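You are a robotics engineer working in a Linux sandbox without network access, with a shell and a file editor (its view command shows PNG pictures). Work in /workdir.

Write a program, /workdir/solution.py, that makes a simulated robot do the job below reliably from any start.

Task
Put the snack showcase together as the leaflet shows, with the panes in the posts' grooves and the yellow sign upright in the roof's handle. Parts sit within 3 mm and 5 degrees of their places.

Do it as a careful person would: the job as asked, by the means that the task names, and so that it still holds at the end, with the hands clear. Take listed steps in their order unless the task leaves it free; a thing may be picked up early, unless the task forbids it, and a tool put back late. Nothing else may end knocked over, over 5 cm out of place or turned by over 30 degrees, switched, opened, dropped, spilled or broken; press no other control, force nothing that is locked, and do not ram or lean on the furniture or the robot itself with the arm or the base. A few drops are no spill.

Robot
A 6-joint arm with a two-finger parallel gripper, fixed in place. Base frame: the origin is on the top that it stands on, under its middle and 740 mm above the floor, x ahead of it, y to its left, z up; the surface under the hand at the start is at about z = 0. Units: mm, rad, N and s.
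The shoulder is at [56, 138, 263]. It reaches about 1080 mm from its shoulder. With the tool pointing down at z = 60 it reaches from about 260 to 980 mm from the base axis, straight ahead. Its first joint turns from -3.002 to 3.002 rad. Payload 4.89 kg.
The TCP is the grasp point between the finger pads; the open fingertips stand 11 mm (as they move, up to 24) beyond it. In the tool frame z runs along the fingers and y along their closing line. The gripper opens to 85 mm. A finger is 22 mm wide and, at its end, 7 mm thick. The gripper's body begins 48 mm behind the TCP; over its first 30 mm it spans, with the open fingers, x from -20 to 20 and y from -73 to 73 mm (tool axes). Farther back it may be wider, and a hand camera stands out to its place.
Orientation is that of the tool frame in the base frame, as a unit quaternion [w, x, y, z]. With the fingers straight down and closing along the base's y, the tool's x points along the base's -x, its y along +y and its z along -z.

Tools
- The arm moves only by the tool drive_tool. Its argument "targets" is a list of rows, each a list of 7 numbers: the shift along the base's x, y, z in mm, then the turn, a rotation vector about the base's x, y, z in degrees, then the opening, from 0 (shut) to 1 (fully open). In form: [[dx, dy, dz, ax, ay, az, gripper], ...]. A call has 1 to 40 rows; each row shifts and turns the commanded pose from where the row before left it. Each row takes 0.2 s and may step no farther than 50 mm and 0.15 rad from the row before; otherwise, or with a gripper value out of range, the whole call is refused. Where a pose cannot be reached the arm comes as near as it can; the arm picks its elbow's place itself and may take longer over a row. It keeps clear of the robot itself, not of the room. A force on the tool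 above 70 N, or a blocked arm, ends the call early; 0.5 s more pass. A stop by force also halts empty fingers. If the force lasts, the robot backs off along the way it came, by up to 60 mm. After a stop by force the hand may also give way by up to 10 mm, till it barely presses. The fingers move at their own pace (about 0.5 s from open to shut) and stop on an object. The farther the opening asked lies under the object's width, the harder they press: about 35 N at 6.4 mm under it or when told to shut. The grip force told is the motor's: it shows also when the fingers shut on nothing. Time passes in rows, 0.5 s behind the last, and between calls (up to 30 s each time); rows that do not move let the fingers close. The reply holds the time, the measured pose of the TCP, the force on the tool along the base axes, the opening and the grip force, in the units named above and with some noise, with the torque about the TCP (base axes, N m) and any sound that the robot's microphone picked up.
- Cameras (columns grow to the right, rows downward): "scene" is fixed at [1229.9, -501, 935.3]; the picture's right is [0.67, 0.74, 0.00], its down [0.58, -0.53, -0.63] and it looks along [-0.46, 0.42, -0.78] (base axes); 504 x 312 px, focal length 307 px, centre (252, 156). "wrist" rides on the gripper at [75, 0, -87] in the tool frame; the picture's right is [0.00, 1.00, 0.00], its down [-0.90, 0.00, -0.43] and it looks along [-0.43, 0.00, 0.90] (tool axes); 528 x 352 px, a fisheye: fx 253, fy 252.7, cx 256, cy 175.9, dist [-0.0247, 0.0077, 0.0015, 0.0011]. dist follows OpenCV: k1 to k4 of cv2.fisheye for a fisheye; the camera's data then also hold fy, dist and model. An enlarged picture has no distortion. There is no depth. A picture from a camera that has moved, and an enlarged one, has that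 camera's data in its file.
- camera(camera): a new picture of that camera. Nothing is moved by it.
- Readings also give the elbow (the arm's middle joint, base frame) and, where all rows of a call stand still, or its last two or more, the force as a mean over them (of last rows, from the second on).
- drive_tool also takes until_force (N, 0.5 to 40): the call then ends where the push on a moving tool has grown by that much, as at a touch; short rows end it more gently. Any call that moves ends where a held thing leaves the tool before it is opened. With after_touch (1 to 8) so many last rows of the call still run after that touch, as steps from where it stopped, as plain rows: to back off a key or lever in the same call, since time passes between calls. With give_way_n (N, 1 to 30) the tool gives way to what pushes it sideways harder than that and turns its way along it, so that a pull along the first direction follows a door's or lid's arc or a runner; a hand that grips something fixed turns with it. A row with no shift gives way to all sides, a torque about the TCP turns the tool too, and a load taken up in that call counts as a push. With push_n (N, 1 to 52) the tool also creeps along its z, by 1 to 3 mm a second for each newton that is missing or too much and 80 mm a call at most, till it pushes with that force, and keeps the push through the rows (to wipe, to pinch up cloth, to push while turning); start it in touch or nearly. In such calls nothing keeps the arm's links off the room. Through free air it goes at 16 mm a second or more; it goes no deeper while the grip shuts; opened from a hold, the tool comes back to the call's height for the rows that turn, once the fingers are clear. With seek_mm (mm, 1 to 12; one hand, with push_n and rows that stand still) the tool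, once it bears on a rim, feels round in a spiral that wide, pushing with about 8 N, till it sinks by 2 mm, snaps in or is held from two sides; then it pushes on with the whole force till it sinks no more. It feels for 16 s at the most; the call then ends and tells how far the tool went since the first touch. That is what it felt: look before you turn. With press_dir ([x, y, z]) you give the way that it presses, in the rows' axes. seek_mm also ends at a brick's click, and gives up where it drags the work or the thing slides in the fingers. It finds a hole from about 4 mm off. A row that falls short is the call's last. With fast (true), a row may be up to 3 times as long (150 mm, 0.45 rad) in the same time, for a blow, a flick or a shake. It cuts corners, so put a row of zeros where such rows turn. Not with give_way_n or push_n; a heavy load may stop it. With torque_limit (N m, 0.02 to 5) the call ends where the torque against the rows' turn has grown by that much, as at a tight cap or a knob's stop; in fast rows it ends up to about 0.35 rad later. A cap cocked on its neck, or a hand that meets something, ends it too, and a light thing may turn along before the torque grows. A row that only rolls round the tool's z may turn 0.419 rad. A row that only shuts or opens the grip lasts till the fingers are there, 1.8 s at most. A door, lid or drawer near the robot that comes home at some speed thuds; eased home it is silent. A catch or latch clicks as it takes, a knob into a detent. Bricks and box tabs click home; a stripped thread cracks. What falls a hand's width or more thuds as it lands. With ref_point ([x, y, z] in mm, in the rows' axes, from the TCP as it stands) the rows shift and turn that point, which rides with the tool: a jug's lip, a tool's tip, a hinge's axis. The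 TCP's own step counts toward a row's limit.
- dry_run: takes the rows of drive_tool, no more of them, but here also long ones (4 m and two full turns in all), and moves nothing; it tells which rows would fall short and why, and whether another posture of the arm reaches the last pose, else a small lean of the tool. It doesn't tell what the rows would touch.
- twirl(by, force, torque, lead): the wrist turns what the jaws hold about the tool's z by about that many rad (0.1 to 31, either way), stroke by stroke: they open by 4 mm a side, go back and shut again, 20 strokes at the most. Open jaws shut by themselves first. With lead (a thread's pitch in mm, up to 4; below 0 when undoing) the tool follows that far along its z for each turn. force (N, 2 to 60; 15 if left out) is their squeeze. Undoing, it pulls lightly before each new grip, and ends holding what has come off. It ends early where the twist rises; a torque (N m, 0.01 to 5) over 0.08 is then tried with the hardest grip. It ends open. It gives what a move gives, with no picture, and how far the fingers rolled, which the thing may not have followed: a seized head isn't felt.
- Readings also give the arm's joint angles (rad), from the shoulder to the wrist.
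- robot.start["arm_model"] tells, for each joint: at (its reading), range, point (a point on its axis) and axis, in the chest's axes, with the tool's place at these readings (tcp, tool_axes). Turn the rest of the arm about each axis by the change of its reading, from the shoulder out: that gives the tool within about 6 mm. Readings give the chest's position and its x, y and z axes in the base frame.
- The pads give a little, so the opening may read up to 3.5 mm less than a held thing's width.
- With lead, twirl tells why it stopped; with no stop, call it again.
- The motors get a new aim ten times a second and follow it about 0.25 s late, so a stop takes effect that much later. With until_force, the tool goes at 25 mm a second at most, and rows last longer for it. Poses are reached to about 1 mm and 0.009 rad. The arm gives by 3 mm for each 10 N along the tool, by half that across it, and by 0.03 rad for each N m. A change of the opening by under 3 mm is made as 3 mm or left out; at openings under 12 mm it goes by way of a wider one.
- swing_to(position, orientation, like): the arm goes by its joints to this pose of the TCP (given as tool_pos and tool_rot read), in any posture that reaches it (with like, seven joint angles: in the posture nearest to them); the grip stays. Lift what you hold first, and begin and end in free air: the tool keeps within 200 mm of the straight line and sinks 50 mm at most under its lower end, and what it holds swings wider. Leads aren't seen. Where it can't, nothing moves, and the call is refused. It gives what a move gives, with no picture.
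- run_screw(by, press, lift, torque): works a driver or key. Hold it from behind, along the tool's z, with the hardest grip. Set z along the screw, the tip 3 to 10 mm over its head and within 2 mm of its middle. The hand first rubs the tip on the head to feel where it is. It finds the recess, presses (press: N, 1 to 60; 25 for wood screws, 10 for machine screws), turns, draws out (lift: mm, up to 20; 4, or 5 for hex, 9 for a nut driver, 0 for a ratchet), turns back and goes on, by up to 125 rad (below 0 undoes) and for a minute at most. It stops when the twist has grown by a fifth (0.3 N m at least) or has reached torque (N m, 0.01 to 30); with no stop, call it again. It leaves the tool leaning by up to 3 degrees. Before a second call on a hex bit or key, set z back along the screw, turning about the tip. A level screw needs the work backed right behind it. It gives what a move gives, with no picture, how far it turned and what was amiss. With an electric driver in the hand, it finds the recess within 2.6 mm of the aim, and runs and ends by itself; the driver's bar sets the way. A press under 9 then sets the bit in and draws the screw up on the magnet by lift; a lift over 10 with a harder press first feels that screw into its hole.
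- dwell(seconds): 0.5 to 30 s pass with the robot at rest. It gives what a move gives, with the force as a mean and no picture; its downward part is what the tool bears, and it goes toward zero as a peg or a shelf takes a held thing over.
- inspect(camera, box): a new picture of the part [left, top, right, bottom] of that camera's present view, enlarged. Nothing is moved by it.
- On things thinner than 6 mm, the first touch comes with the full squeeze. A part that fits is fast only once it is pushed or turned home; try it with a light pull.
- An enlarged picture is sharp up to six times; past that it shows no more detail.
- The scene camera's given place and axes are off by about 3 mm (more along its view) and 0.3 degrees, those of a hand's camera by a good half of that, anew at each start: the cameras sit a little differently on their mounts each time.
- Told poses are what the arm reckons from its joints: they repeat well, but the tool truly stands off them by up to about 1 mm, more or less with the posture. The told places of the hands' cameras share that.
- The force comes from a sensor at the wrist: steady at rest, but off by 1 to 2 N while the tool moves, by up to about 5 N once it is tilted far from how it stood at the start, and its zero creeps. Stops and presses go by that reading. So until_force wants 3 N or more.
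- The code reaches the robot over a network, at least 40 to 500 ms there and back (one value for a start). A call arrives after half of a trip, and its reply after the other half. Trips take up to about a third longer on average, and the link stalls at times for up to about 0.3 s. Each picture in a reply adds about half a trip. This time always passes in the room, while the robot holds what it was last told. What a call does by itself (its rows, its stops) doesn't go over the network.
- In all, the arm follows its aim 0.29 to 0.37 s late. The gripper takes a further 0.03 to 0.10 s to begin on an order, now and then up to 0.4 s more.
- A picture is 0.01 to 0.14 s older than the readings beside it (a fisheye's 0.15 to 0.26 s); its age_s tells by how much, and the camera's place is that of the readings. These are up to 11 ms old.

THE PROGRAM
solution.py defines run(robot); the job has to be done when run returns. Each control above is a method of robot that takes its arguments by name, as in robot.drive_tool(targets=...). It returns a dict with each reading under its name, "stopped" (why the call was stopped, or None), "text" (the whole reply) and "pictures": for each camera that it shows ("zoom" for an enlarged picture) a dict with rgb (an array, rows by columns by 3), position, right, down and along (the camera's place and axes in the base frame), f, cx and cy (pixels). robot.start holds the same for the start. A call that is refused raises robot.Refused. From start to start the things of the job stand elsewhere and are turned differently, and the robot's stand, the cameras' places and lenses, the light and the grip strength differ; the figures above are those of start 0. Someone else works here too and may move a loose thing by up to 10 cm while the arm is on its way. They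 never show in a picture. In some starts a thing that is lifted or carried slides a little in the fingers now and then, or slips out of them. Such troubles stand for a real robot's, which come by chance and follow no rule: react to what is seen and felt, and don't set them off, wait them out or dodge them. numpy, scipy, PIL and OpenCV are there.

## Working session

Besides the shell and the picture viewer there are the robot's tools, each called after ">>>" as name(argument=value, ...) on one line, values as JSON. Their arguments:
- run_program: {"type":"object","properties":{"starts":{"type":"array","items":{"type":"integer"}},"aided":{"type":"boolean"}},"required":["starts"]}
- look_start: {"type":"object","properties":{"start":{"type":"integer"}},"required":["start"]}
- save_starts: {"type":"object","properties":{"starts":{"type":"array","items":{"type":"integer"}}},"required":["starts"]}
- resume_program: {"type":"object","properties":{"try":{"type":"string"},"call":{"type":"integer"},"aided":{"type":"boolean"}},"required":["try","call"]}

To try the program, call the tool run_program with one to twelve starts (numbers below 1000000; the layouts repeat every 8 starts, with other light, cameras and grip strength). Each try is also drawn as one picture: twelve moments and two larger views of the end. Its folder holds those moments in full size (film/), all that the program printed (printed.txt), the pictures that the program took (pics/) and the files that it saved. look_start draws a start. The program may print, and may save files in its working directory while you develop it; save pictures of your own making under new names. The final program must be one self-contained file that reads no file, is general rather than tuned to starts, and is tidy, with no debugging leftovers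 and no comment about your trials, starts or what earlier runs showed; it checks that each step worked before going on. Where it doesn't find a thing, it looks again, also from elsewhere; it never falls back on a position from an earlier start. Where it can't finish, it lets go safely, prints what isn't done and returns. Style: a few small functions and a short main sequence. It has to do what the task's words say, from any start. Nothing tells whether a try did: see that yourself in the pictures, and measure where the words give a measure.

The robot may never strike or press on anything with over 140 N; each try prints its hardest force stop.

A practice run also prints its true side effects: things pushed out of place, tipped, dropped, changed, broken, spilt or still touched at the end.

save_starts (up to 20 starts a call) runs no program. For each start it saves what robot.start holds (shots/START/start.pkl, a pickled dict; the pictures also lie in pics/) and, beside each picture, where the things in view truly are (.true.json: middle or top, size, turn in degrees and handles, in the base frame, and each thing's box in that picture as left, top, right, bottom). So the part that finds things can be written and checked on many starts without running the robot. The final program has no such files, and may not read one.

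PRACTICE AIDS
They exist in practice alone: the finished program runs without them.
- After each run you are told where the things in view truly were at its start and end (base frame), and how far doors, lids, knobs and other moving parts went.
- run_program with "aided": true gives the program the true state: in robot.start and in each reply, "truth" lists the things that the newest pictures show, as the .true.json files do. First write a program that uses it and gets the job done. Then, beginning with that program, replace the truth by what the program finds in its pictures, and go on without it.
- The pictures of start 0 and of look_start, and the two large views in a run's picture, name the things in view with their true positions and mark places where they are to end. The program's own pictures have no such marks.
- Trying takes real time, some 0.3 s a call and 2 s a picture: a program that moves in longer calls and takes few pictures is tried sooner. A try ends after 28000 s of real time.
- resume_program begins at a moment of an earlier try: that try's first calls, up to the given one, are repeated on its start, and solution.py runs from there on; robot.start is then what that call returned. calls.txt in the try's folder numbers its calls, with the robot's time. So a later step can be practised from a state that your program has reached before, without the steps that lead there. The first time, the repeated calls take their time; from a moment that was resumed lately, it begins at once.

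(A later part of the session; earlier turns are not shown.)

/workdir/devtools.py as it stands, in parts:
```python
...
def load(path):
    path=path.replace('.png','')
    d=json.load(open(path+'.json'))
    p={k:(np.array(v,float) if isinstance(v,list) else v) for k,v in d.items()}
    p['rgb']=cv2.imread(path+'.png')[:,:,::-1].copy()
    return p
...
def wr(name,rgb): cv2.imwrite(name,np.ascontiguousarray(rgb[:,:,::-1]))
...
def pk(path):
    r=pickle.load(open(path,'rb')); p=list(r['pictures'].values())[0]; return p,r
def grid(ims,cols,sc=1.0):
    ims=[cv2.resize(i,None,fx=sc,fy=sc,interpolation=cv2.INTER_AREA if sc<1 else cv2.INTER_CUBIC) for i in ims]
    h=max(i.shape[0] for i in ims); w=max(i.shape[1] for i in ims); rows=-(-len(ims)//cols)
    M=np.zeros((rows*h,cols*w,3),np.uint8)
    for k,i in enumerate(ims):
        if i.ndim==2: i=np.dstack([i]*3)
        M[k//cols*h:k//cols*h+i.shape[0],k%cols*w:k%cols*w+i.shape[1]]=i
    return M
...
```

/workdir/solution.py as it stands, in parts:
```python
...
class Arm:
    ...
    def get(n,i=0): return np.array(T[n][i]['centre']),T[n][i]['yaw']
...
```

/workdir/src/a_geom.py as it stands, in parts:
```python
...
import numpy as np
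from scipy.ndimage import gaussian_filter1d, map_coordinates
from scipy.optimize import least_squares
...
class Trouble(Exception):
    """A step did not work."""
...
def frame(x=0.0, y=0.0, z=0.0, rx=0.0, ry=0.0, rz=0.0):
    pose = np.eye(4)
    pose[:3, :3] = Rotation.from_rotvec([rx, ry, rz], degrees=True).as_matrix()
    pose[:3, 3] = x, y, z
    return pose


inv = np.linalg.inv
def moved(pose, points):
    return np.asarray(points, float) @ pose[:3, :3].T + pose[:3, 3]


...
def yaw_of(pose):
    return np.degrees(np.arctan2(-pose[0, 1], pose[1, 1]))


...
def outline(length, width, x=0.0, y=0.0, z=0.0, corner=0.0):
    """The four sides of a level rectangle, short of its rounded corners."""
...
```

View /workdir/tmp/a.png

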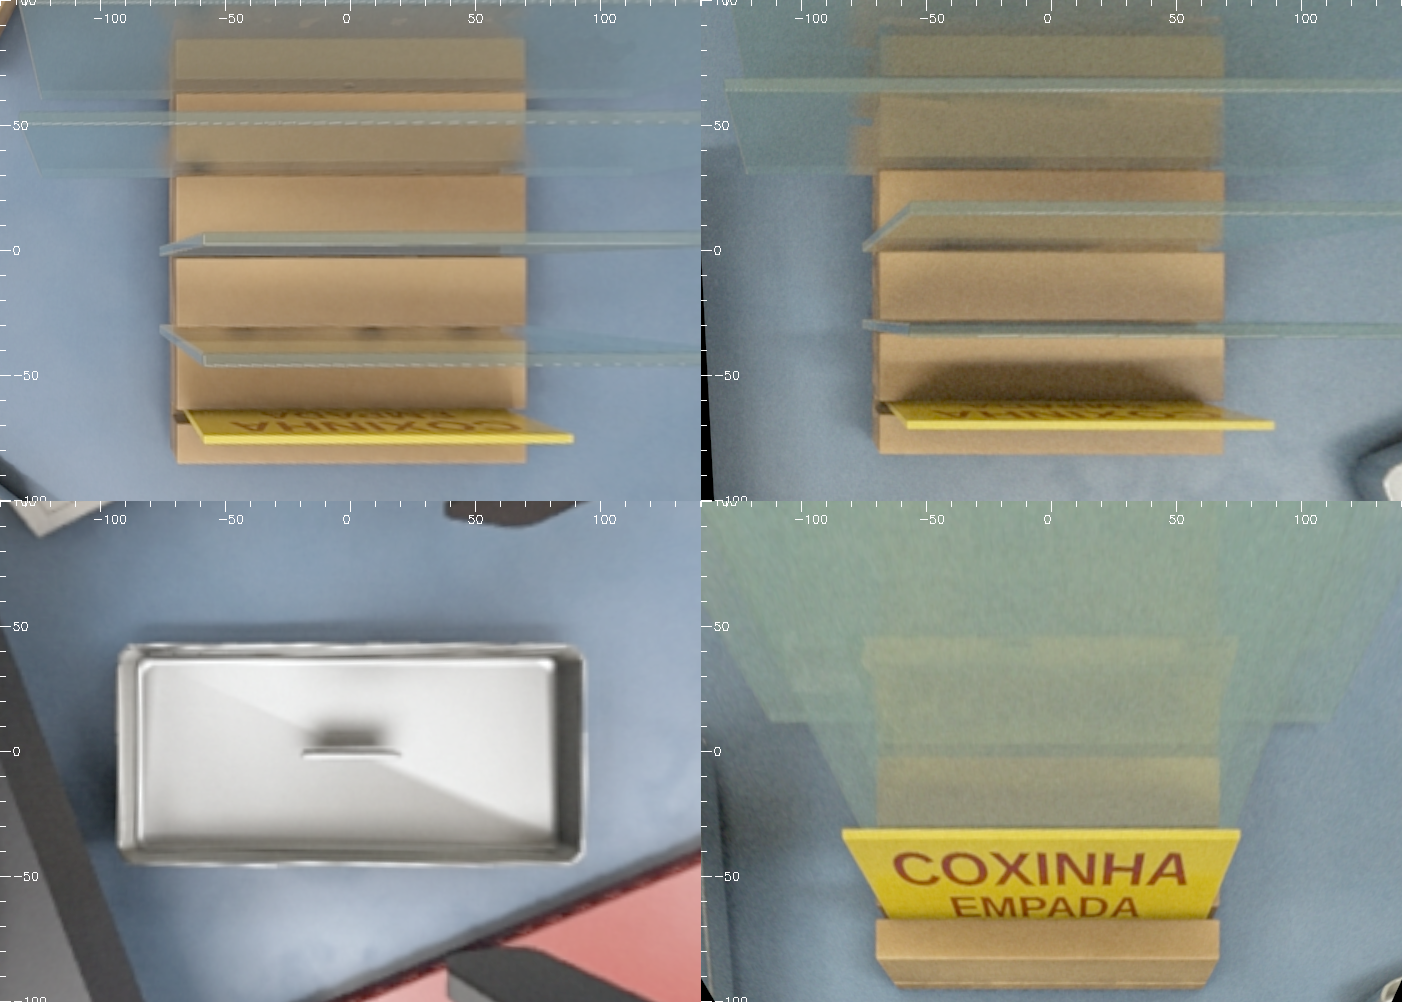

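```bash
cd /workdir
cat > src/b_vision.py <<'EOF'
# ---------------------------------------------------------------- fitting edge models to pictures

class View:
    """A picture with its camera's pose, corrected by the calibrated mount."""

    def __init__(self, picture, mount):
        self.lens = picture
        self.told = np.eye(4)
        self.told[:3] = np.column_stack([picture[k] for k in ("right", "down", "along", "position")])
        self.camera = self.told @ mount
        self.tool = self.told @ inv(CAMERA)
        self.image = cv2.GaussianBlur(np.sqrt(picture["rgb"].astype(np.float32) + 8) * 16, (0, 0), 0.6)
        self.hidden = []

    def project(self, points):
        return project(self.lens, self.camera, points)

    def sample(self, pixels):
        flat = pixels.reshape(len(pixels), -1, 2).astype(np.float32)
        colours = cv2.remap(self.image, flat, None, cv2.INTER_LINEAR, borderMode=cv2.BORDER_REPLICATE)
        return colours.reshape(*pixels.shape[:-1], 3)

    def shows(self, points, boxes=()):
        """Which points lie inside the picture and behind none of the boxes (pose, low, high)."""
        pixels = self.project(points)
        seen = np.all((pixels > 3) & (pixels < np.array(self.image.shape[1::-1]) - 4), -1)
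        for pose, low, high in [*self.hidden, *boxes]:
            eye, ends = moved(inv(pose), self.camera[:3, 3]), moved(inv(pose), points.reshape(-1, 3))
            cuts = (np.array([low, high]) - eye)[:, None] / (ends - eye + 1e-9)
            seen &= (cuts.min(0).max(-1).clip(0) > cuts.max(0).min(-1).clip(None, 1)).reshape(seen.shape)
        return seen


def project(lens, camera, points):
    x, y, z = np.moveaxis(moved(inv(camera), points), -1, 0)
    if "dist" in lens:
        off_axis = np.maximum(np.hypot(x, y), 1e-9)
        angle = np.arctan2(off_axis, z)
        scale = angle * np.polyval([*lens["dist"][::-1], 1.0], angle ** 2) / off_axis
    else:
        scale = 1 / np.maximum(z, 1e-3)
    return np.stack([lens["f"] * x * scale + lens["cx"], lens.get("fy", lens["f"]) * y * scale + lens["cy"]], -1) - 0.5


def gripper_boxes(tool, gap):
    """What of the hand itself can stand in the camera's way."""
    tip, inner = fingertip(gap) + 1, gap / 2 - 1
    boxes = [(tool, (-40, -75, -120), (21, 75, -46))]
    for side in (tool, tool @ frame(rz=180)):
        boxes += [(side, (-12, inner, -60), (12, inner + 10, tip)),
                  (side, (-12, inner, -60), (12, inner + 19, tip - 12)),
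                  (side, (-20, max(inner - 22, 0), -60), (20, max(inner + 33, 62), tip - 42))]
    return boxes


def fingertip(gap):
    """How far the fingertips stand beyond the TCP."""
    return np.sqrt(57.15 ** 2 - (gap / 2 - 5.4) ** 2) - 33.0


def dots(edges, spacing):
    """Points along the edges, the stretch of edge that each stands for, and that edge's index."""
    points, stretches, owners = [], [], []
    for index, (a, b) in enumerate(edges):
        count = int(np.clip(np.linalg.norm(b - a) / spacing, 2, 24))
        points.append(a + np.outer((np.arange(count) + 1) / (count + 1), b - a))
        stretches.append(np.tile((b - a) / (count + 1), (count, 1)))
        owners += [index] * count
    return np.vstack(points), np.vstack(stretches), np.array(owners)


class Probe:
    """The contrast across a model's edges in one view, as far to each side as `spans` can move them."""
    STEP = 0.5

    def __init__(self, view, edges, pose, spans, boxes=(), spacing=5.0):
        points, stretches, owners = dots(edges, spacing)
        seen = view.shows(moved(pose, points), boxes)
        if seen.sum() < 4:
            raise Trouble("too little of it is in view")
        self.view, self.points, self.owners = view, points[seen], owners[seen]
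        self.pixels = view.project(moved(pose, self.points))
        along = (view.project(moved(pose, self.points + stretches[seen] / 100)) - self.pixels) * 100
        length = np.linalg.norm(along, axis=1, keepdims=True) + 1e-9
        self.normals = along[:, ::-1] * (1, -1) / length
        self.slopes = np.stack([self.offsets(pose @ frame(*step)) * 100 for step in np.eye(6) / 100], -1)
        self.reach = int(min((np.abs(self.slopes) @ spans).max(), 120)) + 8
        across = np.arange(-self.reach, self.reach + 0.1, self.STEP)
        strip = (self.pixels[:, None, None] + across[:, None, None] * self.normals[:, None, None]
                 + np.linspace(-0.5, 0.5, 15)[:, None] * (along / length * length.clip(4, 24))[:, None, None])
        change = gaussian_filter1d(view.sample(strip).mean(2), 1.2, axis=1, order=1) / self.STEP
        self.contrast = np.linalg.norm(change, axis=-1)
        self.grain = np.clip(np.percentile(self.contrast, 30), 0.3, 1.2)

    def offsets(self, pose):
        return np.sum((self.view.project(moved(pose, self.points)) - self.pixels) * self.normals, -1)

    def votes(self, steps, blur):
        """How well the edges are backed after each of these small steps of the pose."""
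        strength = self.contrast / (self.contrast + 8 * self.grain)
        strength = maximum_filter1d(strength, 2 * int(blur / self.STEP) + 1, axis=1)
        total = np.zeros(len(steps))
        for row, slope in zip(strength, self.slopes):
            total += row.take(((steps @ slope + self.reach) / self.STEP + 0.5).astype(int), mode="clip")
        return total

    def peaks(self, width):
        """The offset of the best edge near each point, and whether there is one."""
        c = self.contrast
        across = np.arange(1, c.shape[1] - 1) * self.STEP - self.reach
        tops = (c[:, 1:-1] >= c[:, :-2]) & (c[:, 1:-1] > c[:, 2:]) & (c[:, 1:-1] > 3 * self.grain)
        worth = tops * c[:, 1:-1] * np.exp(-0.5 * (across / width) ** 2)
        best, rows = worth.argmax(1), np.arange(len(c))
        left, middle, right = (c[rows, best + k] for k in range(3))
        fine = 0.5 * (left - right) / np.minimum(left - 2 * middle + right, -1e-6)
        return across[best] + fine.clip(-1, 1) * self.STEP, tops[rows, best] & (np.abs(across[best]) < 2.5 * width)


def search(views, edges, pose, spans, **options):
    """The best pose on a grid of steps within `spans`, and that grid's pitch."""
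    probes = [Probe(view, edges, pose, spans, **options) for view in views]
    gains = np.sqrt(np.mean(np.vstack([p.slopes for p in probes]) ** 2, 0))
    pitch = 0.8
    while np.prod(2 * np.ceil(spans * gains / pitch) + 1) > 60000:
        pitch *= 1.15
    counts = np.ceil(spans * gains / pitch).astype(int)
    axes = [np.linspace(-span, span, 2 * count + 1) for span, count in zip(spans, counts)]
    steps = np.stack(np.meshgrid(*axes), -1).reshape(-1, 6)
    best = steps[sum(p.votes(steps, 0.6 * pitch) for p in probes).argmax()]
    return pose @ frame(*best), spans / np.maximum(counts, 1)


def fit(views, edges, pose, spans, slack=0.0, **options):
    """The pose near `pose` at which the edges match the views, and the share of them that do.

    `spans` (x, y, z, rx, ry, rz) are searched; `slack` is given only to the final adjustment.
    """
    spans = np.array(spans, float)
    pose, pitch = search(views, edges, pose, spans, **options)
    pose, _ = search(views, edges, pose, np.minimum(spans, 2.5 * pitch), **options)
    prior, total = 1 / np.maximum(spans + slack, 1e-4) ** 2, np.zeros(6)
    for width in (2.0, 1.5, 1.2, 1.0):
        probes = [Probe(view, edges, pose, np.zeros(6), **options) for view in views]
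        offsets, found = np.hstack([p.peaks(width) for p in probes])
        slopes, step = np.vstack([p.slopes for p in probes]), np.zeros(6)
        for _ in range(4):
            weights = found / (1 + ((offsets - slopes @ step) / (0.5 * width)) ** 2)
            step = np.linalg.solve((slopes.T * weights) @ slopes + np.diag(prior),
                                   (slopes.T * weights) @ offsets - prior * total)
        pose, total = pose @ frame(*step), total + step
    return pose, np.mean(found * (np.abs(offsets - slopes @ step) < 1.2))


# ---------------------------------------------------------------- spotting things by colour

CELL = 2.5
MAP_X, MAP_Y = np.meshgrid(np.arange(60, 1260, CELL), np.arange(-480, 360, CELL))


def colour_maps(view, height):
    """The view laid flat on a level plane, as maps of how well each cell fits each material."""
    points = np.stack([MAP_X, MAP_Y, np.full_like(MAP_X, height)], -1)
    seen = view.shows(points)
    rgb = cv2.GaussianBlur(view.sample(view.project(points)) ** 2, (0, 0), 0.8)
    bluish = seen & (rgb[..., 2] > 1.2 * rgb[..., 0])
    if bluish.sum() > 500:
        rgb *= TABLE_COLOUR / np.median(rgb[bluish], 0)
    r, g, b = np.moveaxis(rgb / rgb.sum(-1, keepdims=True), -1, 0)
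    warm, green, light = r - b, 2 * g - r - b, rgb.sum(-1) / TABLE_COLOUR.sum()

    def over(value, low, high):
        return np.clip((value - low) / (high - low), 0, 1).astype(np.float32) * seen

    return {"steel": over(warm, -0.11, -0.05) * over(warm, 0.14, 0.08) * over(light, 0.35, 0.55),
            "wood": over(warm, 0.06, 0.14) * over(green, -0.09, -0.04),
            "red": over(green, -0.08, -0.14) * over(warm, 0.05, 0.12),
            "yellow": over(green, 0.06, 0.14) * over(warm, 0.15, 0.25),
            "seen": seen.astype(np.float32)}


def spot(view, part):
    """Level poses at which a patch of the part's colour and size lies in the view, the best first."""
    maps, (length, width) = colour_maps(view, part.rests), part.size[:2]
    half = int(np.hypot(length, width) / 2 / CELL) + 8
    x, y = np.meshgrid(*[np.arange(-half, half + 1) * CELL] * 2)
    yaws, scores = np.arange(-90, 90, 4.0), []
    for yaw in np.radians(yaws):
        out = np.maximum(np.abs(x * np.cos(yaw) + y * np.sin(yaw)) - length / 2,
                         np.abs(y * np.cos(yaw) - x * np.sin(yaw)) - width / 2)
        inside, rim, around = out < -2, (out < -2) & (out > -14), (out > 3) & (out < 13)
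        kernel = 0.5 * inside / inside.sum() + 0.5 * rim / rim.sum() - around / around.sum()
        scores.append(cv2.filter2D(maps[part.colour], -1, kernel.astype(np.float32), borderType=cv2.BORDER_CONSTANT))
    best, turn, found = np.max(scores, 0), np.argmax(scores, 0), []
    while best.max() > part.sure and len(found) < 6:
        cell = np.unravel_index(best.argmax(), best.shape)
        found.append((best[cell], frame(MAP_X[cell], MAP_Y[cell], part.rests, rz=yaws[turn[cell]])))
        best[np.hypot(MAP_X - MAP_X[cell], MAP_Y - MAP_Y[cell]) < 0.9 * min(length, width) + 10] = 0
    return found


EOF
sed -i 's/from scipy.ndimage import gaussian_filter1d, map_coordinates/from scipy.ndimage import gaussian_filter1d, maximum_filter1d/' src/a_geom.py
cat > src/a_parts.py <<'EOF'
# ---------------------------------------------------------------- the robot and the parts

CAMERA = frame(75, 0, -86.7, ry=-25.47) @ frame(rz=90)
TABLE_COLOUR = np.array([92.0, 122.0, 155.0]) * 256


@dataclass(eq=False)
class Part:
    name: str
    size: tuple
    rests: float            # the height of its own frame where it waits
    edges: np.ndarray
    colour: str = ""
    sure: float = 0.3      # the least score of a colour patch that is worth a closer look


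SOCKETS = [(x, y) for x in (130, -130) for y in (80, -80)]
BASE = Part("base", (293.7, 193.7, 52), 52, np.vstack(
    [outline(293.7, 193.7), outline(196.4, 96.8)] + [outline(20.9, 20.9, x, y) for x, y in SOCKETS]), "steel")
PAN = Part("water pan", (190, 90, 28), 28, outline(190, 90, corner=8), "steel")
TRAY = Part("tray", (72, 130, 20), 20, outline(72, 130, corner=8), "steel")
BLOCK = Part("post block", (230, 44, 24), 24, outline(230, 44), "wood")
RACK = Part("pane rack", (140, 170, 26), 26, outline(140, 170), "wood")
ROOF = Part("roof", (292, 192, 16), 16, np.vstack([outline(292, 192), outline(70, 22, z=24)]), "red")
POST = Part("post", (20, 20, 160), 164, np.vstack(
    [outline(8, 8)] + [outline(6, 6, x, y) for x in (-7, 7) for y in (-7, 7)]))


EOF
cat > dev.py <<'EOF'
import sys; sys.path.insert(0,'.')
for _f in ('a_geom','a_parts','b_vision'): exec(open(f'src/{_f}.py').read())
import devtools as dv, json, time
np.set_printoptions(precision=2,suppress=True,linewidth=200)
def truth(s):
    T={}
    for k in range(s%8,16,8):
      for c in ('scene','wrist'):
        for t in json.load(open(f'shots/{k}/pics/000_{c}.true.json'))['things']:
            if t['centre'] not in [u['centre'] for u in T.get(t['name'],[])]: T.setdefault(t['name'],[]).append(t)
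    return T
def V(path,mount=np.eye(4),gap=85.3):
    v=View(dv.pk(path)[0] if path.endswith('pkl') else dv.load(path),mount); v.hidden=gripper_boxes(v.tool,gap); return v
def overlay(v,edges,pose,sc=2,im=None,col=(255,0,255),boxes=()):
    if im is None: im=cv2.resize(v.lens['rgb'],None,fx=sc,fy=sc,interpolation=cv2.INTER_CUBIC)
    P=moved(pose,dots(edges,3)[0]); P=P[v.shows(P,boxes)]
    for u in v.project(P): cv2.circle(im,tuple(int(round(c*16)) for c in ((u+.5)*sc-.5)),16,col,-1,cv2.LINE_AA,4)
    return im
EOF
cat > tmp/t1.py <<'EOF'
exec(open('dev.py').read())
ims=[]
for s in range(8):
    T=truth(s); out=[]
    T['post block']=[dict(centre=np.mean([t['centre'] for t in T['corner post']],0),yaw=T['corner post'][0]['yaw'])]
    T['pane stand']=[T['short pane'][1]]
    for n in ('s1','s2','s3'):
        v=V(f'runs/006_start{s}/{n}.pkl')
        for part,name in ((BASE,'showcase base'),(PAN,'water pan'),(TRAY,'snack tray'),(BLOCK,'post block'),(RACK,'pane stand'),(ROOF,'showcase roof')):
            for sc,p in spot(v,part):
                t=min(T[name],key=lambda t:np.linalg.norm(p[:2,3]-t['centre'][:2])); d=np.linalg.norm(p[:2,3]-t['centre'][:2])
                out.append((part.name,d>15,f"{n}:{sc:.2f}/{d:.0f}/{yaw_of(p)-t['yaw']:.0f}"))
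        if s in (0,5) :
            m=colour_maps(v,24); ims.append((np.dstack([m['red']+m['steel']+.5*m['wood'],m['wood']+m['steel'],m['steel']+.3*m['seen']]).clip(0,1)*255).astype(np.uint8)[::-1])
    for nm in dict.fromkeys(o[0] for o in out): print(s,nm,*[o[2] for o in out if o[0]==nm and not o[1]],'| FALSE',*[o[2].split('/')[0] for o in out if o[0]==nm and o[1] and float(o[2][3:7])>.4])
dv.wr('tmp/a.png',dv.grid(ims,3))
EOF
time python3 tmp/t1.py
```

```text
0 base s1:0.83/2/0 s2:0.97/1/0 | FALSE s1:0.57 s1:0.41 s2:0.41 s3:0.41
0 water pan s1:0.97/3/1 | FALSE s1:0.63 s1:0.53 s1:0.52 s1:0.50 s1:0.48 s2:0.62 s2:0.54 s2:0.53 s2:0.51 s2:0.50 s2:0.50 s3:0.50 s3:0.47 s3:0.47
0 tray s2:0.97/3/-1 s2:0.95/2/2 s2:0.95/5/2 s3:0.99/0/-1 s3:0.98/2/2 s3:0.97/2/2 | FALSE s1:0.64 s1:0.62 s1:0.56 s1:0.56 s1:0.54 s1:0.53 s2:0.69 s2:0.67 s2:0.62 s3:0.57 s3:0.56
0 post block s1:0.50/10/-1 s2:0.72/5/-1 | FALSE s1:0.49 s2:0.51 s2:0.49 s2:0.48 s2:0.46 s2:0.44 s3:0.53 s3:0.52 s3:0.44
0 roof s1:0.82/1/-0 | FALSE
0 pane rack s3:0.34/8/0 | FALSE
1 base s1:0.69/6/0 s2:0.86/4/0 | FALSE s1:0.46 s1:0.45 s1:0.44 s2:0.48
1 water pan s1:0.89/2/-1 | FALSE s1:0.56 s1:0.55 s1:0.53 s1:0.53 s1:0.53 s2:0.54 s2:0.54 s2:0.51 s2:0.51 s2:0.46 s3:0.59 s3:0.41
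1 tray s2:0.80/5/-1 s2:0.65/4/-1 s2:0.60/5/0 s3:0.77/6/0 s3:0.74/4/-1 s3:0.71/6/-1 | FALSE s1:0.59 s1:0.57 s1:0.55 s1:0.53 s1:0.53 s1:0.52 s2:0.61 s2:0.58 s2:0.54 s3:0.56 s3:0.55
1 post block s1:0.61/3/1 s2:0.72/3/1 | FALSE s1:0.50 s1:0.46 s2:0.53 s2:0.49 s2:0.47 s2:0.47 s2:0.41 s3:0.46 s3:0.45
1 roof s1:0.53/4/0 | FALSE
1 pane rack s2:0.53/8/1 s3:0.46/4/1 | FALSE
2 base s1:0.69/2/1 s2:0.84/3/1 | FALSE s1:0.50 s1:0.46 s1:0.45 s2:0.43
2 water pan s1:0.92/3/1 | FALSE s1:0.66 s1:0.55 s1:0.54 s1:0.52 s1:0.51 s2:0.55 s2:0.53 s2:0.51 s2:0.51 s2:0.48 s3:0.44 s3:0.41
2 tray s2:0.68/1/-3 s2:0.66/1/2 s2:0.66/0/1 s3:0.74/4/-2 s3:0.71/2/1 s3:0.66/0/-3 | FALSE s1:0.57 s1:0.57 s1:0.56 s1:0.55 s1:0.54 s1:0.53 s2:0.58 s2:0.55 s2:0.53 s3:0.50 s3:0.50
2 post block s1:0.60/11/2 s2:0.70/6/-2 | FALSE s1:0.45 s1:0.44 s2:0.51 s2:0.51 s2:0.50 s2:0.49 s3:0.48 s3:0.48
2 pane rack s2:0.45/8/3 s3:0.41/1/-1 | FALSE
2 roof s1:0.62/1/0 | FALSE
3 base s1:0.77/4/-2 s2:0.89/4/-2 | FALSE s1:0.48 s1:0.43
3 water pan s1:0.97/2/0 | FALSE s1:0.56 s1:0.56 s1:0.54 s1:0.50 s1:0.47 s2:0.73 s2:0.54 s2:0.54 s2:0.51 s2:0.44 s2:0.43 s3:0.47 s3:0.42 s3:0.42
3 tray s2:0.77/9/2 s2:0.70/6/2 s2:0.57/3/-7 s3:0.82/5/1 s3:0.73/5/-2 s3:0.66/7/2 | FALSE s1:0.60 s1:0.54 s1:0.54 s1:0.54 s1:0.53 s1:0.53 s2:0.74 s2:0.63 s2:0.53 s3:0.56 s3:0.54
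3 roof s1:0.56/2/2 | FALSE
3 post block s2:0.77/3/1 | FALSE s2:0.53 s2:0.53 s2:0.45 s2:0.45 s3:0.52 s3:0.51
3 pane rack s2:0.35/13/1 s3:0.34/8/1 | FALSE
4 base s1:0.68/1/-1 s2:0.86/5/-1 | FALSE s1:0.50 s1:0.45 s1:0.43 s2:0.59
4 water pan s1:0.96/5/-0 | FALSE s1:0.56 s1:0.55 s1:0.54 s1:0.51 s1:0.49 s2:0.52 s2:0.52 s2:0.51 s2:0.46 s2:0.45 s2:0.43 s3:0.54 s3:0.48 s3:0.45 s3:0.44 s3:0.44
4 tray s2:0.75/6/-1 s2:0.54/4/4 s3:0.92/6/-1 s3:0.84/4/0 s3:0.78/3/-3 | FALSE s1:0.58 s1:0.55 s1:0.55 s1:0.55 s1:0.53 s1:0.53 s2:0.60 s2:0.53 s2:0.53 s2:0.52 s3:0.62 s3:0.58 s3:0.49
4 post block s1:0.56/5/1 s2:0.70/2/1 | FALSE s1:0.47 s2:0.55 s2:0.54 s2:0.51 s2:0.48 s2:0.43 s3:0.48 s3:0.47
4 roof s1:0.51/3/0 | FALSE
4 pane rack s2:0.44/5/1 s3:0.43/1/1 | FALSE
5 base s1:0.75/4/2 s2:0.88/1/2 | FALSE s1:0.56 s1:0.42 s1:0.41 s3:0.42
5 water pan s1:0.95/4/-2 | FALSE s1:0.65 s1:0.52 s1:0.52 s1:0.52 s1:0.50 s2:0.54 s2:0.52 s2:0.51 s2:0.48 s2:0.46 s2:0.45 s3:0.55 s3:0.51 s3:0.44
5 tray s2:0.96/2/-1 s2:0.90/1/1 s2:0.83/1/-1 s3:0.96/2/-1 s3:0.93/2/-1 s3:0.91/2/1 | FALSE s1:0.54 s1:0.54 s1:0.53 s1:0.52 s1:0.52 s1:0.51 s2:0.63 s2:0.61 s2:0.58 s3:0.56 s3:0.48
5 post block s1:0.71/5/2 s2:0.67/6/2 | FALSE s1:0.53 s1:0.48 s2:0.49 s2:0.49 s2:0.49 s2:0.46 s3:0.44 s3:0.44
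5 roof s1:0.47/0/2 | FALSE
5 pane rack s2:0.73/10/-0 s3:0.53/3/-0 | FALSE
6 base s1:0.74/3/2 s2:0.91/2/2 | FALSE s1:0.46 s1:0.45 s2:0.46 s3:0.42
6 water pan s1:0.96/4/-1 | FALSE s1:0.66 s1:0.56 s1:0.52 s1:0.48 s1:0.47 s2:0.55 s2:0.54 s2:0.53 s2:0.51 s2:0.51 s2:0.50 s3:0.53 s3:0.52 s3:0.49 s3:0.46 s3:0.46
6 tray s2:0.89/2/-4 s2:0.81/3/3 s3:0.98/2/0 s3:0.93/0/-0 s3:0.92/0/3 | FALSE s1:0.54 s1:0.54 s1:0.53 s1:0.52 s1:0.52 s1:0.52 s2:0.64 s2:0.59 s2:0.57 s2:0.56 s3:0.58 s3:0.56 s3:0.51
6 post block s1:0.49/4/-1 s2:0.64/2/-1 | FALSE s2:0.57 s2:0.57 s2:0.46 s2:0.45 s3:0.49 s3:0.48
6 roof s1:0.61/0/2 | FALSE
6 pane rack s2:0.35/9/3 s3:0.39/3/-1 | FALSE
7 base s1:0.75/1/-1 s2:0.91/2/-1 | FALSE s1:0.51 s1:0.42 s1:0.41 s2:0.47
7 water pan s1:0.97/1/-1 | FALSE s1:0.57 s1:0.53 s1:0.51 s1:0.51 s1:0.49 s2:0.56 s2:0.52 s2:0.52 s2:0.46 s2:0.45 s2:0.44 s3:0.53 s3:0.46 s3:0.44
7 tray s2:0.90/1/0 s2:0.89/2/-2 s2:0.88/0/0 s3:0.96/2/0 s3:0.92/2/-2 s3:0.89/0/0 | FALSE s1:0.55 s1:0.54 s1:0.53 s1:0.53 s1:0.52 s1:0.52 s2:0.60 s2:0.59 s2:0.56 s3:0.65
7 post block s1:0.48/6/-2 s2:0.67/2/-2 | FALSE s2:0.48 s2:0.47 s3:0.47 s3:0.47
7 roof s1:0.62/2/1 | FALSE
7 pane rack s2:0.72/7/-1 s3:0.63/4/-1 | FALSE
real	4m42.260s
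user	4m50.368s
sys	0m31.395s
```

View /workdir/tmp/a.png

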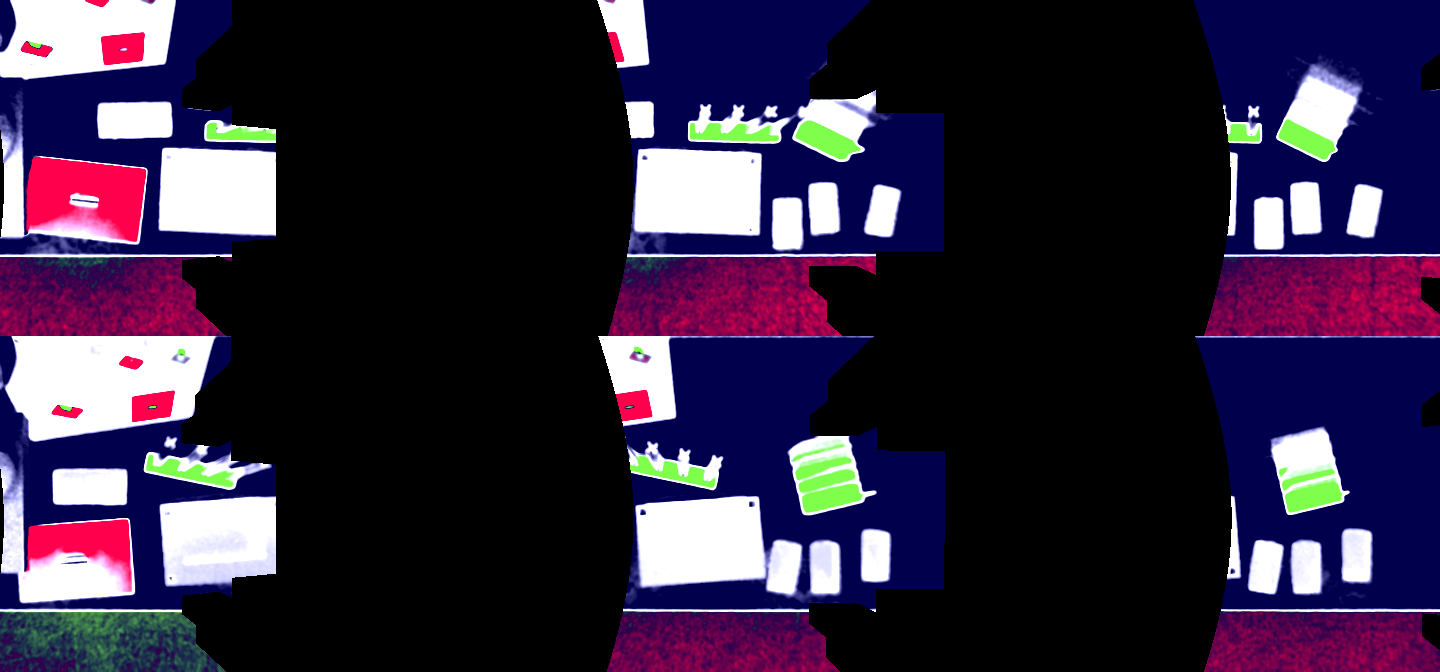

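```bash
cd /workdir; cat > tmp/t2.py <<'EOF'
exec(open('dev.py').read())
def patch(v,t,z,L,W,dy=0):
    g=np.stack(np.meshgrid(np.linspace(-L/2,L/2,25),np.linspace(-W/2,W/2,25)+dy,[0]),-1).reshape(-1,3)
    P=moved(frame(*t['centre'][:2],z,rz=t['yaw']),g); P=P[v.shows(P)]
    im=cv2.GaussianBlur(v.lens['rgb'].astype(np.float32),(0,0),1.2); uv=v.project(P).round().astype(int)
    return im[uv[:,1],uv[:,0]]
def feat(c):
    l=np.log(c+8); return np.stack([l[...,0]-l[...,2],l[...,1]-(l[...,0]+l[...,2])/2],-1)
for s in range(8):
    T=truth(s); v=[V(f'runs/006_start{s}/s{k}.pkl') for k in (1,2,3)]
    blk=dict(centre=np.mean([t['centre'] for t in T['corner post']],0),yaw=T['corner post'][0]['yaw'])
    items=[('table',patch(v[2],dict(centre=[1100,30,0],yaw=0),0,60,60)),('tableL',patch(v[0],dict(centre=[400,-300,0],yaw=0),0,60,20)),('base',patch(v[1],T['showcase base'][0],52,280,180)),('pan',patch(v[0],T['water pan'][0],28,170,80)),('tray',patch(v[2],T['snack tray'][1],20,60,120)),
    ('roof',patch(v[0],T['showcase roof'][0],16,200,180)),('blk',patch(v[1],blk,24,220,8,-16)),('rack',patch(v[2],T['short pane'][1],26,130,100,30))]
    print(s,end=' ')
    for n,c in items:
        f=feat(c); q=np.percentile(f,[10,90],0); print(f'{n} {q[0,0]:.2f}:{q[1,0]:.2f} {q[0,1]:.2f}:{q[1,1]:.2f} |',end=' ')
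    print()
EOF
time python3 tmp/t2.py
```

```text
0 table -0.44:-0.34 0.02:0.09 | tableL 0.33:0.76 -0.10:-0.08 | base -0.01:0.05 0.00:0.03 | pan 0.00:0.10 0.02:0.05 | tray -0.02:0.00 -0.00:0.02 | roof 0.35:0.95 -0.37:-0.15 | blk 0.59:0.69 0.07:0.10 | rack -0.04:0.26 0.11:0.14 | 
1 table -0.30:-0.24 0.04:0.09 | tableL -0.18:-0.14 0.03:0.04 | base 0.03:0.18 0.02:0.06 | pan 0.06:0.19 0.03:0.07 | tray -0.01:0.07 0.01:0.04 | roof 0.31:0.92 -0.28:-0.07 | blk 0.70:0.83 0.10:0.13 | rack 0.31:0.64 0.10:0.13 | 
2 table -0.26:-0.13 0.10:0.12 | tableL -0.20:-0.17 0.02:0.03 | base 0.00:0.16 0.01:0.05 | pan 0.04:0.16 0.03:0.06 | tray -0.03:0.08 0.00:0.04 | roof 0.29:0.90 -0.29:-0.08 | blk 0.70:0.80 0.10:0.13 | rack 0.18:0.51 0.11:0.13 | 
3 table -0.22:-0.06 0.01:0.12 | tableL 0.72:0.94 -0.08:-0.06 | base 0.14:0.28 0.01:0.04 | pan 0.15:0.27 0.01:0.04 | tray 0.07:0.17 -0.01:0.01 | roof 0.41:1.08 -0.34:-0.10 | blk 0.82:0.91 0.08:0.11 | rack 0.18:0.48 0.11:0.14 | 
4 table -0.24:-0.14 0.08:0.11 | tableL -0.19:0.65 -0.22:0.01 | base 0.02:0.15 0.01:0.03 | pan 0.08:0.21 0.02:0.04 | tray 0.01:0.09 0.01:0.02 | roof 0.35:0.79 -0.27:-0.10 | blk 0.71:0.83 0.07:0.11 | rack 0.19:0.64 0.09:0.14 | 
5 table -0.36:-0.31 0.02:0.04 | tableL -0.23:0.20 -0.13:0.03 | base 0.02:0.11 0.01:0.03 | pan 0.04:0.14 0.02:0.04 | tray 0.02:0.06 0.01:0.03 | roof 0.29:0.84 -0.31:-0.10 | blk 0.66:0.77 0.08:0.11 | rack 0.25:0.62 0.08:0.11 | 
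6 table -0.49:-0.40 0.00:0.05 | tableL 0.39:0.52 -0.27:-0.22 | base -0.04:-0.01 -0.00:0.01 | pan -0.04:0.03 -0.00:0.02 | tray -0.04:-0.02 -0.00:0.01 | roof 0.20:0.68 -0.33:-0.13 | blk 0.52:0.62 0.05:0.07 | rack -0.00:0.38 0.07:0.11 | 
7 table -0.38:-0.34 0.00:0.01 | tableL -0.26:0.59 -0.25:-0.01 | base -0.01:0.08 0.00:0.01 | pan 0.02:0.11 0.01:0.02 | tray -0.02:0.03 0.00:0.01 | roof 0.30:0.80 -0.33:-0.13 | blk 0.65:0.75 0.06:0.09 | rack 0.29:0.67 0.07:0.10 | 
real	0m0.911s
user	0m0.913s
sys	0m0.166s
```

```bash
cd /workdir; python3 - <<'EOF'
s=open('src/b_vision.py').read()
i=s.index('CELL = 2.5')
s=s[:i]+'''CELL = 3.0
MAP_X, MAP_Y = np.meshgrid(np.arange(60, 1300, CELL), np.arange(-520, 400, CELL))


def colour_maps(view, height):
    """The view laid flat on a level plane, as maps of how well each cell fits each material."""
    points = np.stack([MAP_X, MAP_Y, np.full_like(MAP_X, height)], -1)
    seen = view.shows(points)
    r, g, b = np.moveaxis(2 * np.log(cv2.GaussianBlur(view.sample(view.project(points)), (0, 0), 0.7)), -1, 0)
    warm, green = r - b, g - (r + b) / 2
    table = seen & (warm <= np.percentile(warm[seen], 30)) if seen.any() else ~seen
    warm, green = warm - np.median(warm[table]), green - np.median(green[table])

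    def over(value, low, high):
        return np.clip((value - low) / (high - low), 0, 1).astype(np.float32) * seen

    thing = over(warm, 0.2, 0.33)
    return {"thing": thing + np.float32(0.5) * ~seen,
            "steel": thing * over(warm, 0.8, 0.65) * over(abs(green), 0.1, 0.06),
            "wood": thing * over(green, 0.0, 0.04) * np.maximum(over(warm, 0.65, 0.8), over(green, 0.04, 0.08)),
            "red": thing * over(green, -0.05, -0.1)}


def spot(view, part):
    """Level poses at which a patch of the part's colour and size lies in the view, the best first."""
    maps, (length, width) = colour_maps(view, part.rests), part.size[:2]
    rows, columns = MAP_X.shape
    side = int(np.hypot(rows, columns))

    def box(image, margin):
        size = [2 * int(round((extent / 2 + margin) / CELL - 0.5)) + 1 for extent in (length, width)]
        return cv2.boxFilter(image, -1, size, normalize=False), size[0] * size[1]

    yaws, scores = np.arange(-90, 90, 4.0), []
    for yaw in yaws:
        turn = cv2.getRotationMatrix2D((columns / 2, rows / 2), yaw, 1)
        turn[:, 2] += (side - columns) / 2, (side - rows) / 2
        own, thing = (cv2.warpAffine(maps[key], turn, (side, side), borderValue=0.5 * (key == "thing"))
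                      for key in (part.colour, "thing"))
        (inside, cells), (near, few), (far, many) = box(own, -2), box(thing, 5), box(thing, 14)
        score = inside / cells - (far - near) / (many - few)
        scores.append(cv2.warpAffine(score, turn, (columns, rows), flags=cv2.WARP_INVERSE_MAP))
    best, turns, found = np.max(scores, 0), np.argmax(scores, 0), []
    while best.max() > part.sure and len(found) < 6:
        cell = np.unravel_index(best.argmax(), best.shape)
        found.append((best[cell], frame(MAP_X[cell], MAP_Y[cell], part.rests, rz=yaws[turns[cell]])))
        best[np.hypot(MAP_X - MAP_X[cell], MAP_Y - MAP_Y[cell]) < 0.9 * min(length, width) + 10] = 0
    return found


'''
open('src/b_vision.py','w').write(s)
EOF
sed -i "s/\[3:7\])>.4/[3:7])>.33/; s/(0,5)/(0,3)/" tmp/t1.py; time python3 tmp/t1.py
```

```text
Traceback (most recent call last):
  File "/workdir/tmp/t1.py", line 14, in <module>
    m=colour_maps(v,24); ims.append((np.dstack([m['red']+m['steel']+.5*m['wood'],m['wood']+m['steel'],m['steel']+.3*m['seen']]).clip(0,1)*255).astype(np.uint8)[::-1])
                                                                                                                    ~^^^^^^^^
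KeyError: 'seen'

real	0m3.585s
user	0m5.373s
sys	0m0.503s
```

```bash
cd /workdir; sed -i "s/m\['seen'\]/m['thing']/; s/print(s,nm,/print(s,nm[:5],/" tmp/t1.py; sed -i "s/| FALSE/|F/; s/f\"{n}:{sc:.2f}\/{d:.0f}\/{yaw_of(p)-t\['yaw'\]:.0f}\"/f\"{n}:{sc:.2f}\/{d:.0f}\"/" tmp/t1.py; sed -i "s/float(o\[2\]\[3:7\])>.33/float(o[2][3:7])>.42/" tmp/t1.py; time python3 tmp/t1.py | sort -k2,2 -s
```

```text
0 base s2:0.84/4 |F s1:0.78
1 base s2:0.80/10 |F s1:0.53
2 base s2:0.86/4 |F
3 base s2:0.89/6 |F s1:0.72
4 base s2:0.85/9 |F s1:0.52
5 base s2:0.78/5 |F s1:0.48 s3:0.48
6 base s1:0.60/14 s2:0.71/1 |F s3:0.45
7 base s1:0.69/8 s2:0.89/4 |F s1:0.44 s2:0.44
0 pane  s3:0.74/7 |F s2:0.52
1 pane  s2:0.50/7 s3:0.54/3 |F
2 pane  s3:0.55/0 |F s2:0.52
3 pane  s3:0.80/7 |F s2:0.61
4 pane  s3:0.73/2 |F s2:0.57
5 pane  s2:0.57/9 s3:0.65/2 |F
6 pane  s2:0.61/9 s3:0.73/5 |F
7 pane  s2:0.57/11 s3:0.70/4 |F
0 post  s2:0.36/3 |F s3:0.46 s3:0.43
1 post  s1:0.44/7 s2:0.47/4 |F
2 post  s2:0.47/5 |F s1:0.46
3 post  s2:0.45/5 |F s3:0.48 s3:0.44
4 post  s2:0.44/3 |F
5 post  s1:0.55/6 s2:0.30/13 |F
6 post  |F
7 post  s2:0.42/3 |F
0 roof s1:0.75/5 |F
1 roof s1:0.82/4 |F
2 roof s1:0.83/1 |F
3 roof s1:0.71/4 |F
4 roof s1:0.84/8 |F
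5 roof s1:0.81/4 |F
6 roof s1:0.93/2 |F
7 roof s1:0.82/1 |F
0 tray s2:0.99/1 s2:0.98/4 s2:0.94/7 s3:0.99/1 s3:0.99/1 s3:0.98/6 |F s1:0.56 s1:0.55 s1:0.54 s1:0.53 s2:0.54 s2:0.53 s2:0.52
1 tray s2:0.91/5 s2:0.72/6 s2:0.72/2 s3:0.96/8 s3:0.88/5 s3:0.88/4 |F s1:0.60 s1:0.55 s1:0.50 s1:0.44 s2:0.53 s2:0.45 s2:0.44
2 tray s2:0.78/1 s2:0.73/1 s2:0.72/3 s3:0.95/1 s3:0.86/3 s3:0.81/3 |F s1:0.54 s1:0.53 s1:0.49 s1:0.43 s2:0.53 s2:0.52 s2:0.45
3 tray s2:0.84/11 s2:0.79/7 s2:0.67/3 s3:0.96/4 s3:0.87/3 s3:0.76/9 |F s1:0.56 s1:0.55 s1:0.54 s1:0.54 s1:0.44 s2:0.59 s2:0.54 s2:0.53
4 tray s2:0.90/4 s3:0.99/5 s3:0.99/7 s3:0.82/14 |F s1:0.58 s1:0.56 s1:0.55 s1:0.52 s1:0.49 s1:0.44 s2:0.53 s2:0.52 s2:0.51 s2:0.48 s2:0.47 s3:0.49 s3:0.45 s3:0.44
5 tray s2:0.99/2 s2:0.97/2 s2:0.86/2 s3:0.98/4 s3:0.98/1 s3:0.95/3 |F s1:0.58 s1:0.56 s1:0.50 s1:0.45 s2:0.53 s2:0.51 s2:0.46
6 tray s2:0.88/3 s2:0.75/5 s3:0.99/0 s3:0.92/3 s3:0.91/2 |F s1:0.65 s1:0.55 s1:0.50 s1:0.50 s1:0.43 s2:0.55 s2:0.52 s2:0.49 s2:0.47
7 tray s2:0.98/1 s2:0.98/1 s2:0.93/1 s3:0.99/1 s3:0.99/1 s3:0.96/1 |F s1:0.60 s1:0.59 s1:0.54 s1:0.54 s1:0.53 s1:0.49 s2:0.54 s2:0.53 s2:0.52
0 water s1:0.99/1 |F s1:0.55 s2:0.59 s2:0.56 s2:0.53 s2:0.52 s2:0.48 s2:0.45 s3:0.60 s3:0.58 s3:0.56
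1 water s1:0.78/3 |F s1:0.60 s1:0.49 s2:0.53 s2:0.51 s2:0.46 s2:0.44 s2:0.44 s2:0.43 s3:0.54 s3:0.52
2 water s1:0.56/4 |F s1:0.49 s1:0.46 s2:0.53 s2:0.47 s2:0.45 s2:0.43 s3:0.57 s3:0.55 s3:0.43
3 water s1:0.99/1 |F s1:0.60 s2:0.58 s2:0.53 s2:0.51 s2:0.49 s2:0.48 s2:0.44 s3:0.54 s3:0.51 s3:0.43
4 water s1:0.96/5 |F s1:0.63 s1:0.46 s2:0.56 s2:0.56 s2:0.53 s2:0.53 s2:0.53 s2:0.49 s3:0.61 s3:0.57 s3:0.57 s3:0.55 s3:0.53 s3:0.53
5 water s1:0.85/3 |F s1:0.56 s1:0.46 s2:0.61 s2:0.56 s2:0.52 s2:0.51 s2:0.50 s2:0.47 s3:0.63 s3:0.62 s3:0.60
6 water s1:0.87/4 |F s1:0.54 s2:0.54 s2:0.53 s2:0.53 s2:0.53 s2:0.48 s2:0.48 s3:0.64 s3:0.61 s3:0.59 s3:0.55 s3:0.54 s3:0.53
7 water s1:0.97/3 |F s1:0.60 s1:0.47 s1:0.44 s2:0.59 s2:0.57 s2:0.56 s2:0.52 s2:0.50 s3:0.61 s3:0.60 s3:0.58
real	1m7.441s
user	1m43.990s
sys	0m7.643s
```

```bash
cd /workdir; python3 - <<'EOF'
s=open('src/b_vision.py').read()
s=s.replace('''for key in (part.colour, "thing"))''','''for key in (part.colour, "wood" if part.colour == "wood" else "thing"))''')
s=s.replace('''over(warm, 0.8, 0.65) * over(abs(green), 0.1, 0.06)''','''over(warm, 0.85, 0.7) * over(abs(green), 0.11, 0.07)''')
open('src/b_vision.py','w').write(s)
EOF
cat > tmp/t1.py <<'EOF'
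exec(open('dev.py').read())
import sys,glob
res={}
for s in range(8):
    T=truth(s)
    T['post block']=[dict(centre=np.mean([t['centre'] for t in T['corner post']],0),yaw=T['corner post'][0]['yaw'])]
    T['pane stand']=[T['short pane'][1]]
    for n in ('s1','s2','s3'):
        v=V(f'runs/006_start{s}/{n}.pkl')
        for part,name in ((BASE,'showcase base'),(PAN,'water pan'),(TRAY,'snack tray'),(BLOCK,'post block'),(RACK,'pane stand'),(ROOF,'showcase roof')):
            for sc,p in spot(v,part):
                try: p,sup=fit([v],part.edges,p,(16,16,0,0,0,6))
                except Trouble: continue
                t=min(T[name],key=lambda t:np.linalg.norm(p[:2,3]-t['centre'][:2])); d=np.linalg.norm(p[:2,3]-t['centre'][:2])
                P=moved(p,dots(part.edges,5)[0]); vis=v.shows(P).mean()
                res.setdefault((part.name,d>9),[]).append((sc+sup,f"{s}{n}:{sc:.2f}/{sup:.2f}/v{vis:.1f}/{d:.0f}"))
for k in sorted(res):
    r=sorted(res[k],reverse=k[1]); print(k,len(r),*[x[1] for x in r[:12 if not k[1] else 7]])
EOF
time python3 tmp/t1.py
```

```text
('base', np.False_) 14 5s1:0.48/0.88/v0.8/1 1s1:0.53/0.86/v0.8/3 4s1:0.52/0.87/v0.7/3 6s1:0.60/0.85/v0.8/1 7s1:0.69/0.92/v0.7/2 6s2:0.71/0.94/v1.0/1 5s2:0.78/0.91/v1.0/2 1s2:0.80/0.90/v1.0/4 0s1:0.78/0.93/v0.8/1 0s2:0.84/0.93/v1.0/1 4s2:0.85/0.94/v1.0/3 2s2:0.86/0.94/v1.0/1
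('base', np.True_) 21 3s1:0.72/0.61/v0.9/25 7s1:0.44/0.43/v1.0/562 5s3:0.48/0.39/v1.0/307 6s3:0.45/0.39/v1.0/322 7s2:0.44/0.40/v1.0/178 7s2:0.34/0.47/v0.8/458 4s1:0.36/0.44/v1.0/575
('pane rack', np.False_) 8 2s3:0.83/0.67/v1.0/4 1s3:0.85/0.90/v1.0/1 2s2:0.80/0.96/v1.0/6 5s3:0.85/0.92/v1.0/4 1s2:0.87/0.92/v1.0/1 7s2:0.83/0.99/v0.9/4 4s3:0.86/0.96/v1.0/3 6s3:0.84/0.98/v1.0/5
('pane rack', np.True_) 8 5s2:0.93/0.90/v0.8/15 7s3:0.92/0.90/v1.0/16 6s2:0.72/0.93/v1.0/14 4s2:0.68/0.92/v1.0/16 3s3:0.84/0.72/v1.0/21 3s2:0.78/0.73/v0.8/14 0s2:0.72/0.77/v0.7/15
('post block', np.False_) 13 6s2:0.60/0.73/v0.8/2 6s1:0.46/0.91/v1.0/2 4s2:0.70/0.70/v1.0/3 4s1:0.60/0.84/v0.8/4 7s1:0.51/0.94/v0.8/4 1s1:0.65/0.80/v0.8/4 0s2:0.66/0.80/v1.0/2 5s2:0.64/0.84/v0.9/3 7s2:0.68/0.84/v1.0/3 5s1:0.74/0.80/v1.0/1 2s2:0.72/0.86/v1.0/4 1s2:0.73/0.88/v1.0/2
('post block', np.True_) 106 2s1:0.66/0.76/v0.8/10 1s2:0.54/0.77/v0.8/35 0s1:0.46/0.85/v0.7/19 2s1:0.49/0.78/v0.6/32 5s1:0.58/0.67/v1.0/35 5s2:0.46/0.77/v0.8/35 3s2:0.57/0.66/v1.0/27
('roof', np.False_) 8 3s1:0.71/0.81/v1.0/3 5s1:0.81/0.81/v1.0/0 0s1:0.75/0.87/v1.0/1 4s1:0.84/0.81/v1.0/3 1s1:0.82/0.88/v1.0/3 7s1:0.82/0.89/v1.0/1 2s1:0.83/0.91/v1.0/2 6s1:0.93/1.00/v1.0/1
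('tray', np.False_) 44 3s2:0.67/0.80/v1.0/4 4s2:0.48/1.00/v0.6/1 3s3:0.87/0.67/v1.0/4 6s2:0.75/0.84/v0.8/2 3s3:0.76/0.85/v1.0/5 2s2:0.73/0.89/v0.9/7 1s3:0.88/0.76/v1.0/3 1s2:0.72/0.92/v1.0/4 5s2:0.86/0.80/v1.0/1 3s2:0.79/0.88/v1.0/7 3s2:0.84/0.86/v1.0/7 2s2:0.72/1.00/v1.0/2
('tray', np.True_) 85 1s2:0.91/0.95/v1.0/16 1s2:0.72/0.98/v1.0/14 6s1:0.65/0.74/v1.0/611 2s1:0.54/0.85/v1.0/637 3s2:0.60/0.71/v0.9/576 1s1:0.50/0.79/v1.0/614 6s1:0.50/0.79/v1.0/579
('water pan', np.False_) 7 2s1:0.56/1.00/v1.0/2 5s1:0.85/0.92/v1.0/2 3s1:0.99/0.80/v1.0/3 6s1:0.87/0.95/v1.0/4 0s1:0.99/0.87/v1.0/4 4s1:0.96/0.89/v1.0/2 7s1:0.97/0.99/v1.0/3
('water pan', np.True_) 121 1s1:0.78/0.82/v1.0/13 0s3:0.60/0.84/v1.0/569 0s2:0.59/0.78/v1.0/563 4s2:0.56/0.76/v1.0/578 6s3:0.64/0.66/v1.0/782 5s2:0.61/0.68/v1.0/633 3s2:0.52/0.76/v0.6/240
real	1m26.082s
user	2m0.762s
sys	0m10.051s
```

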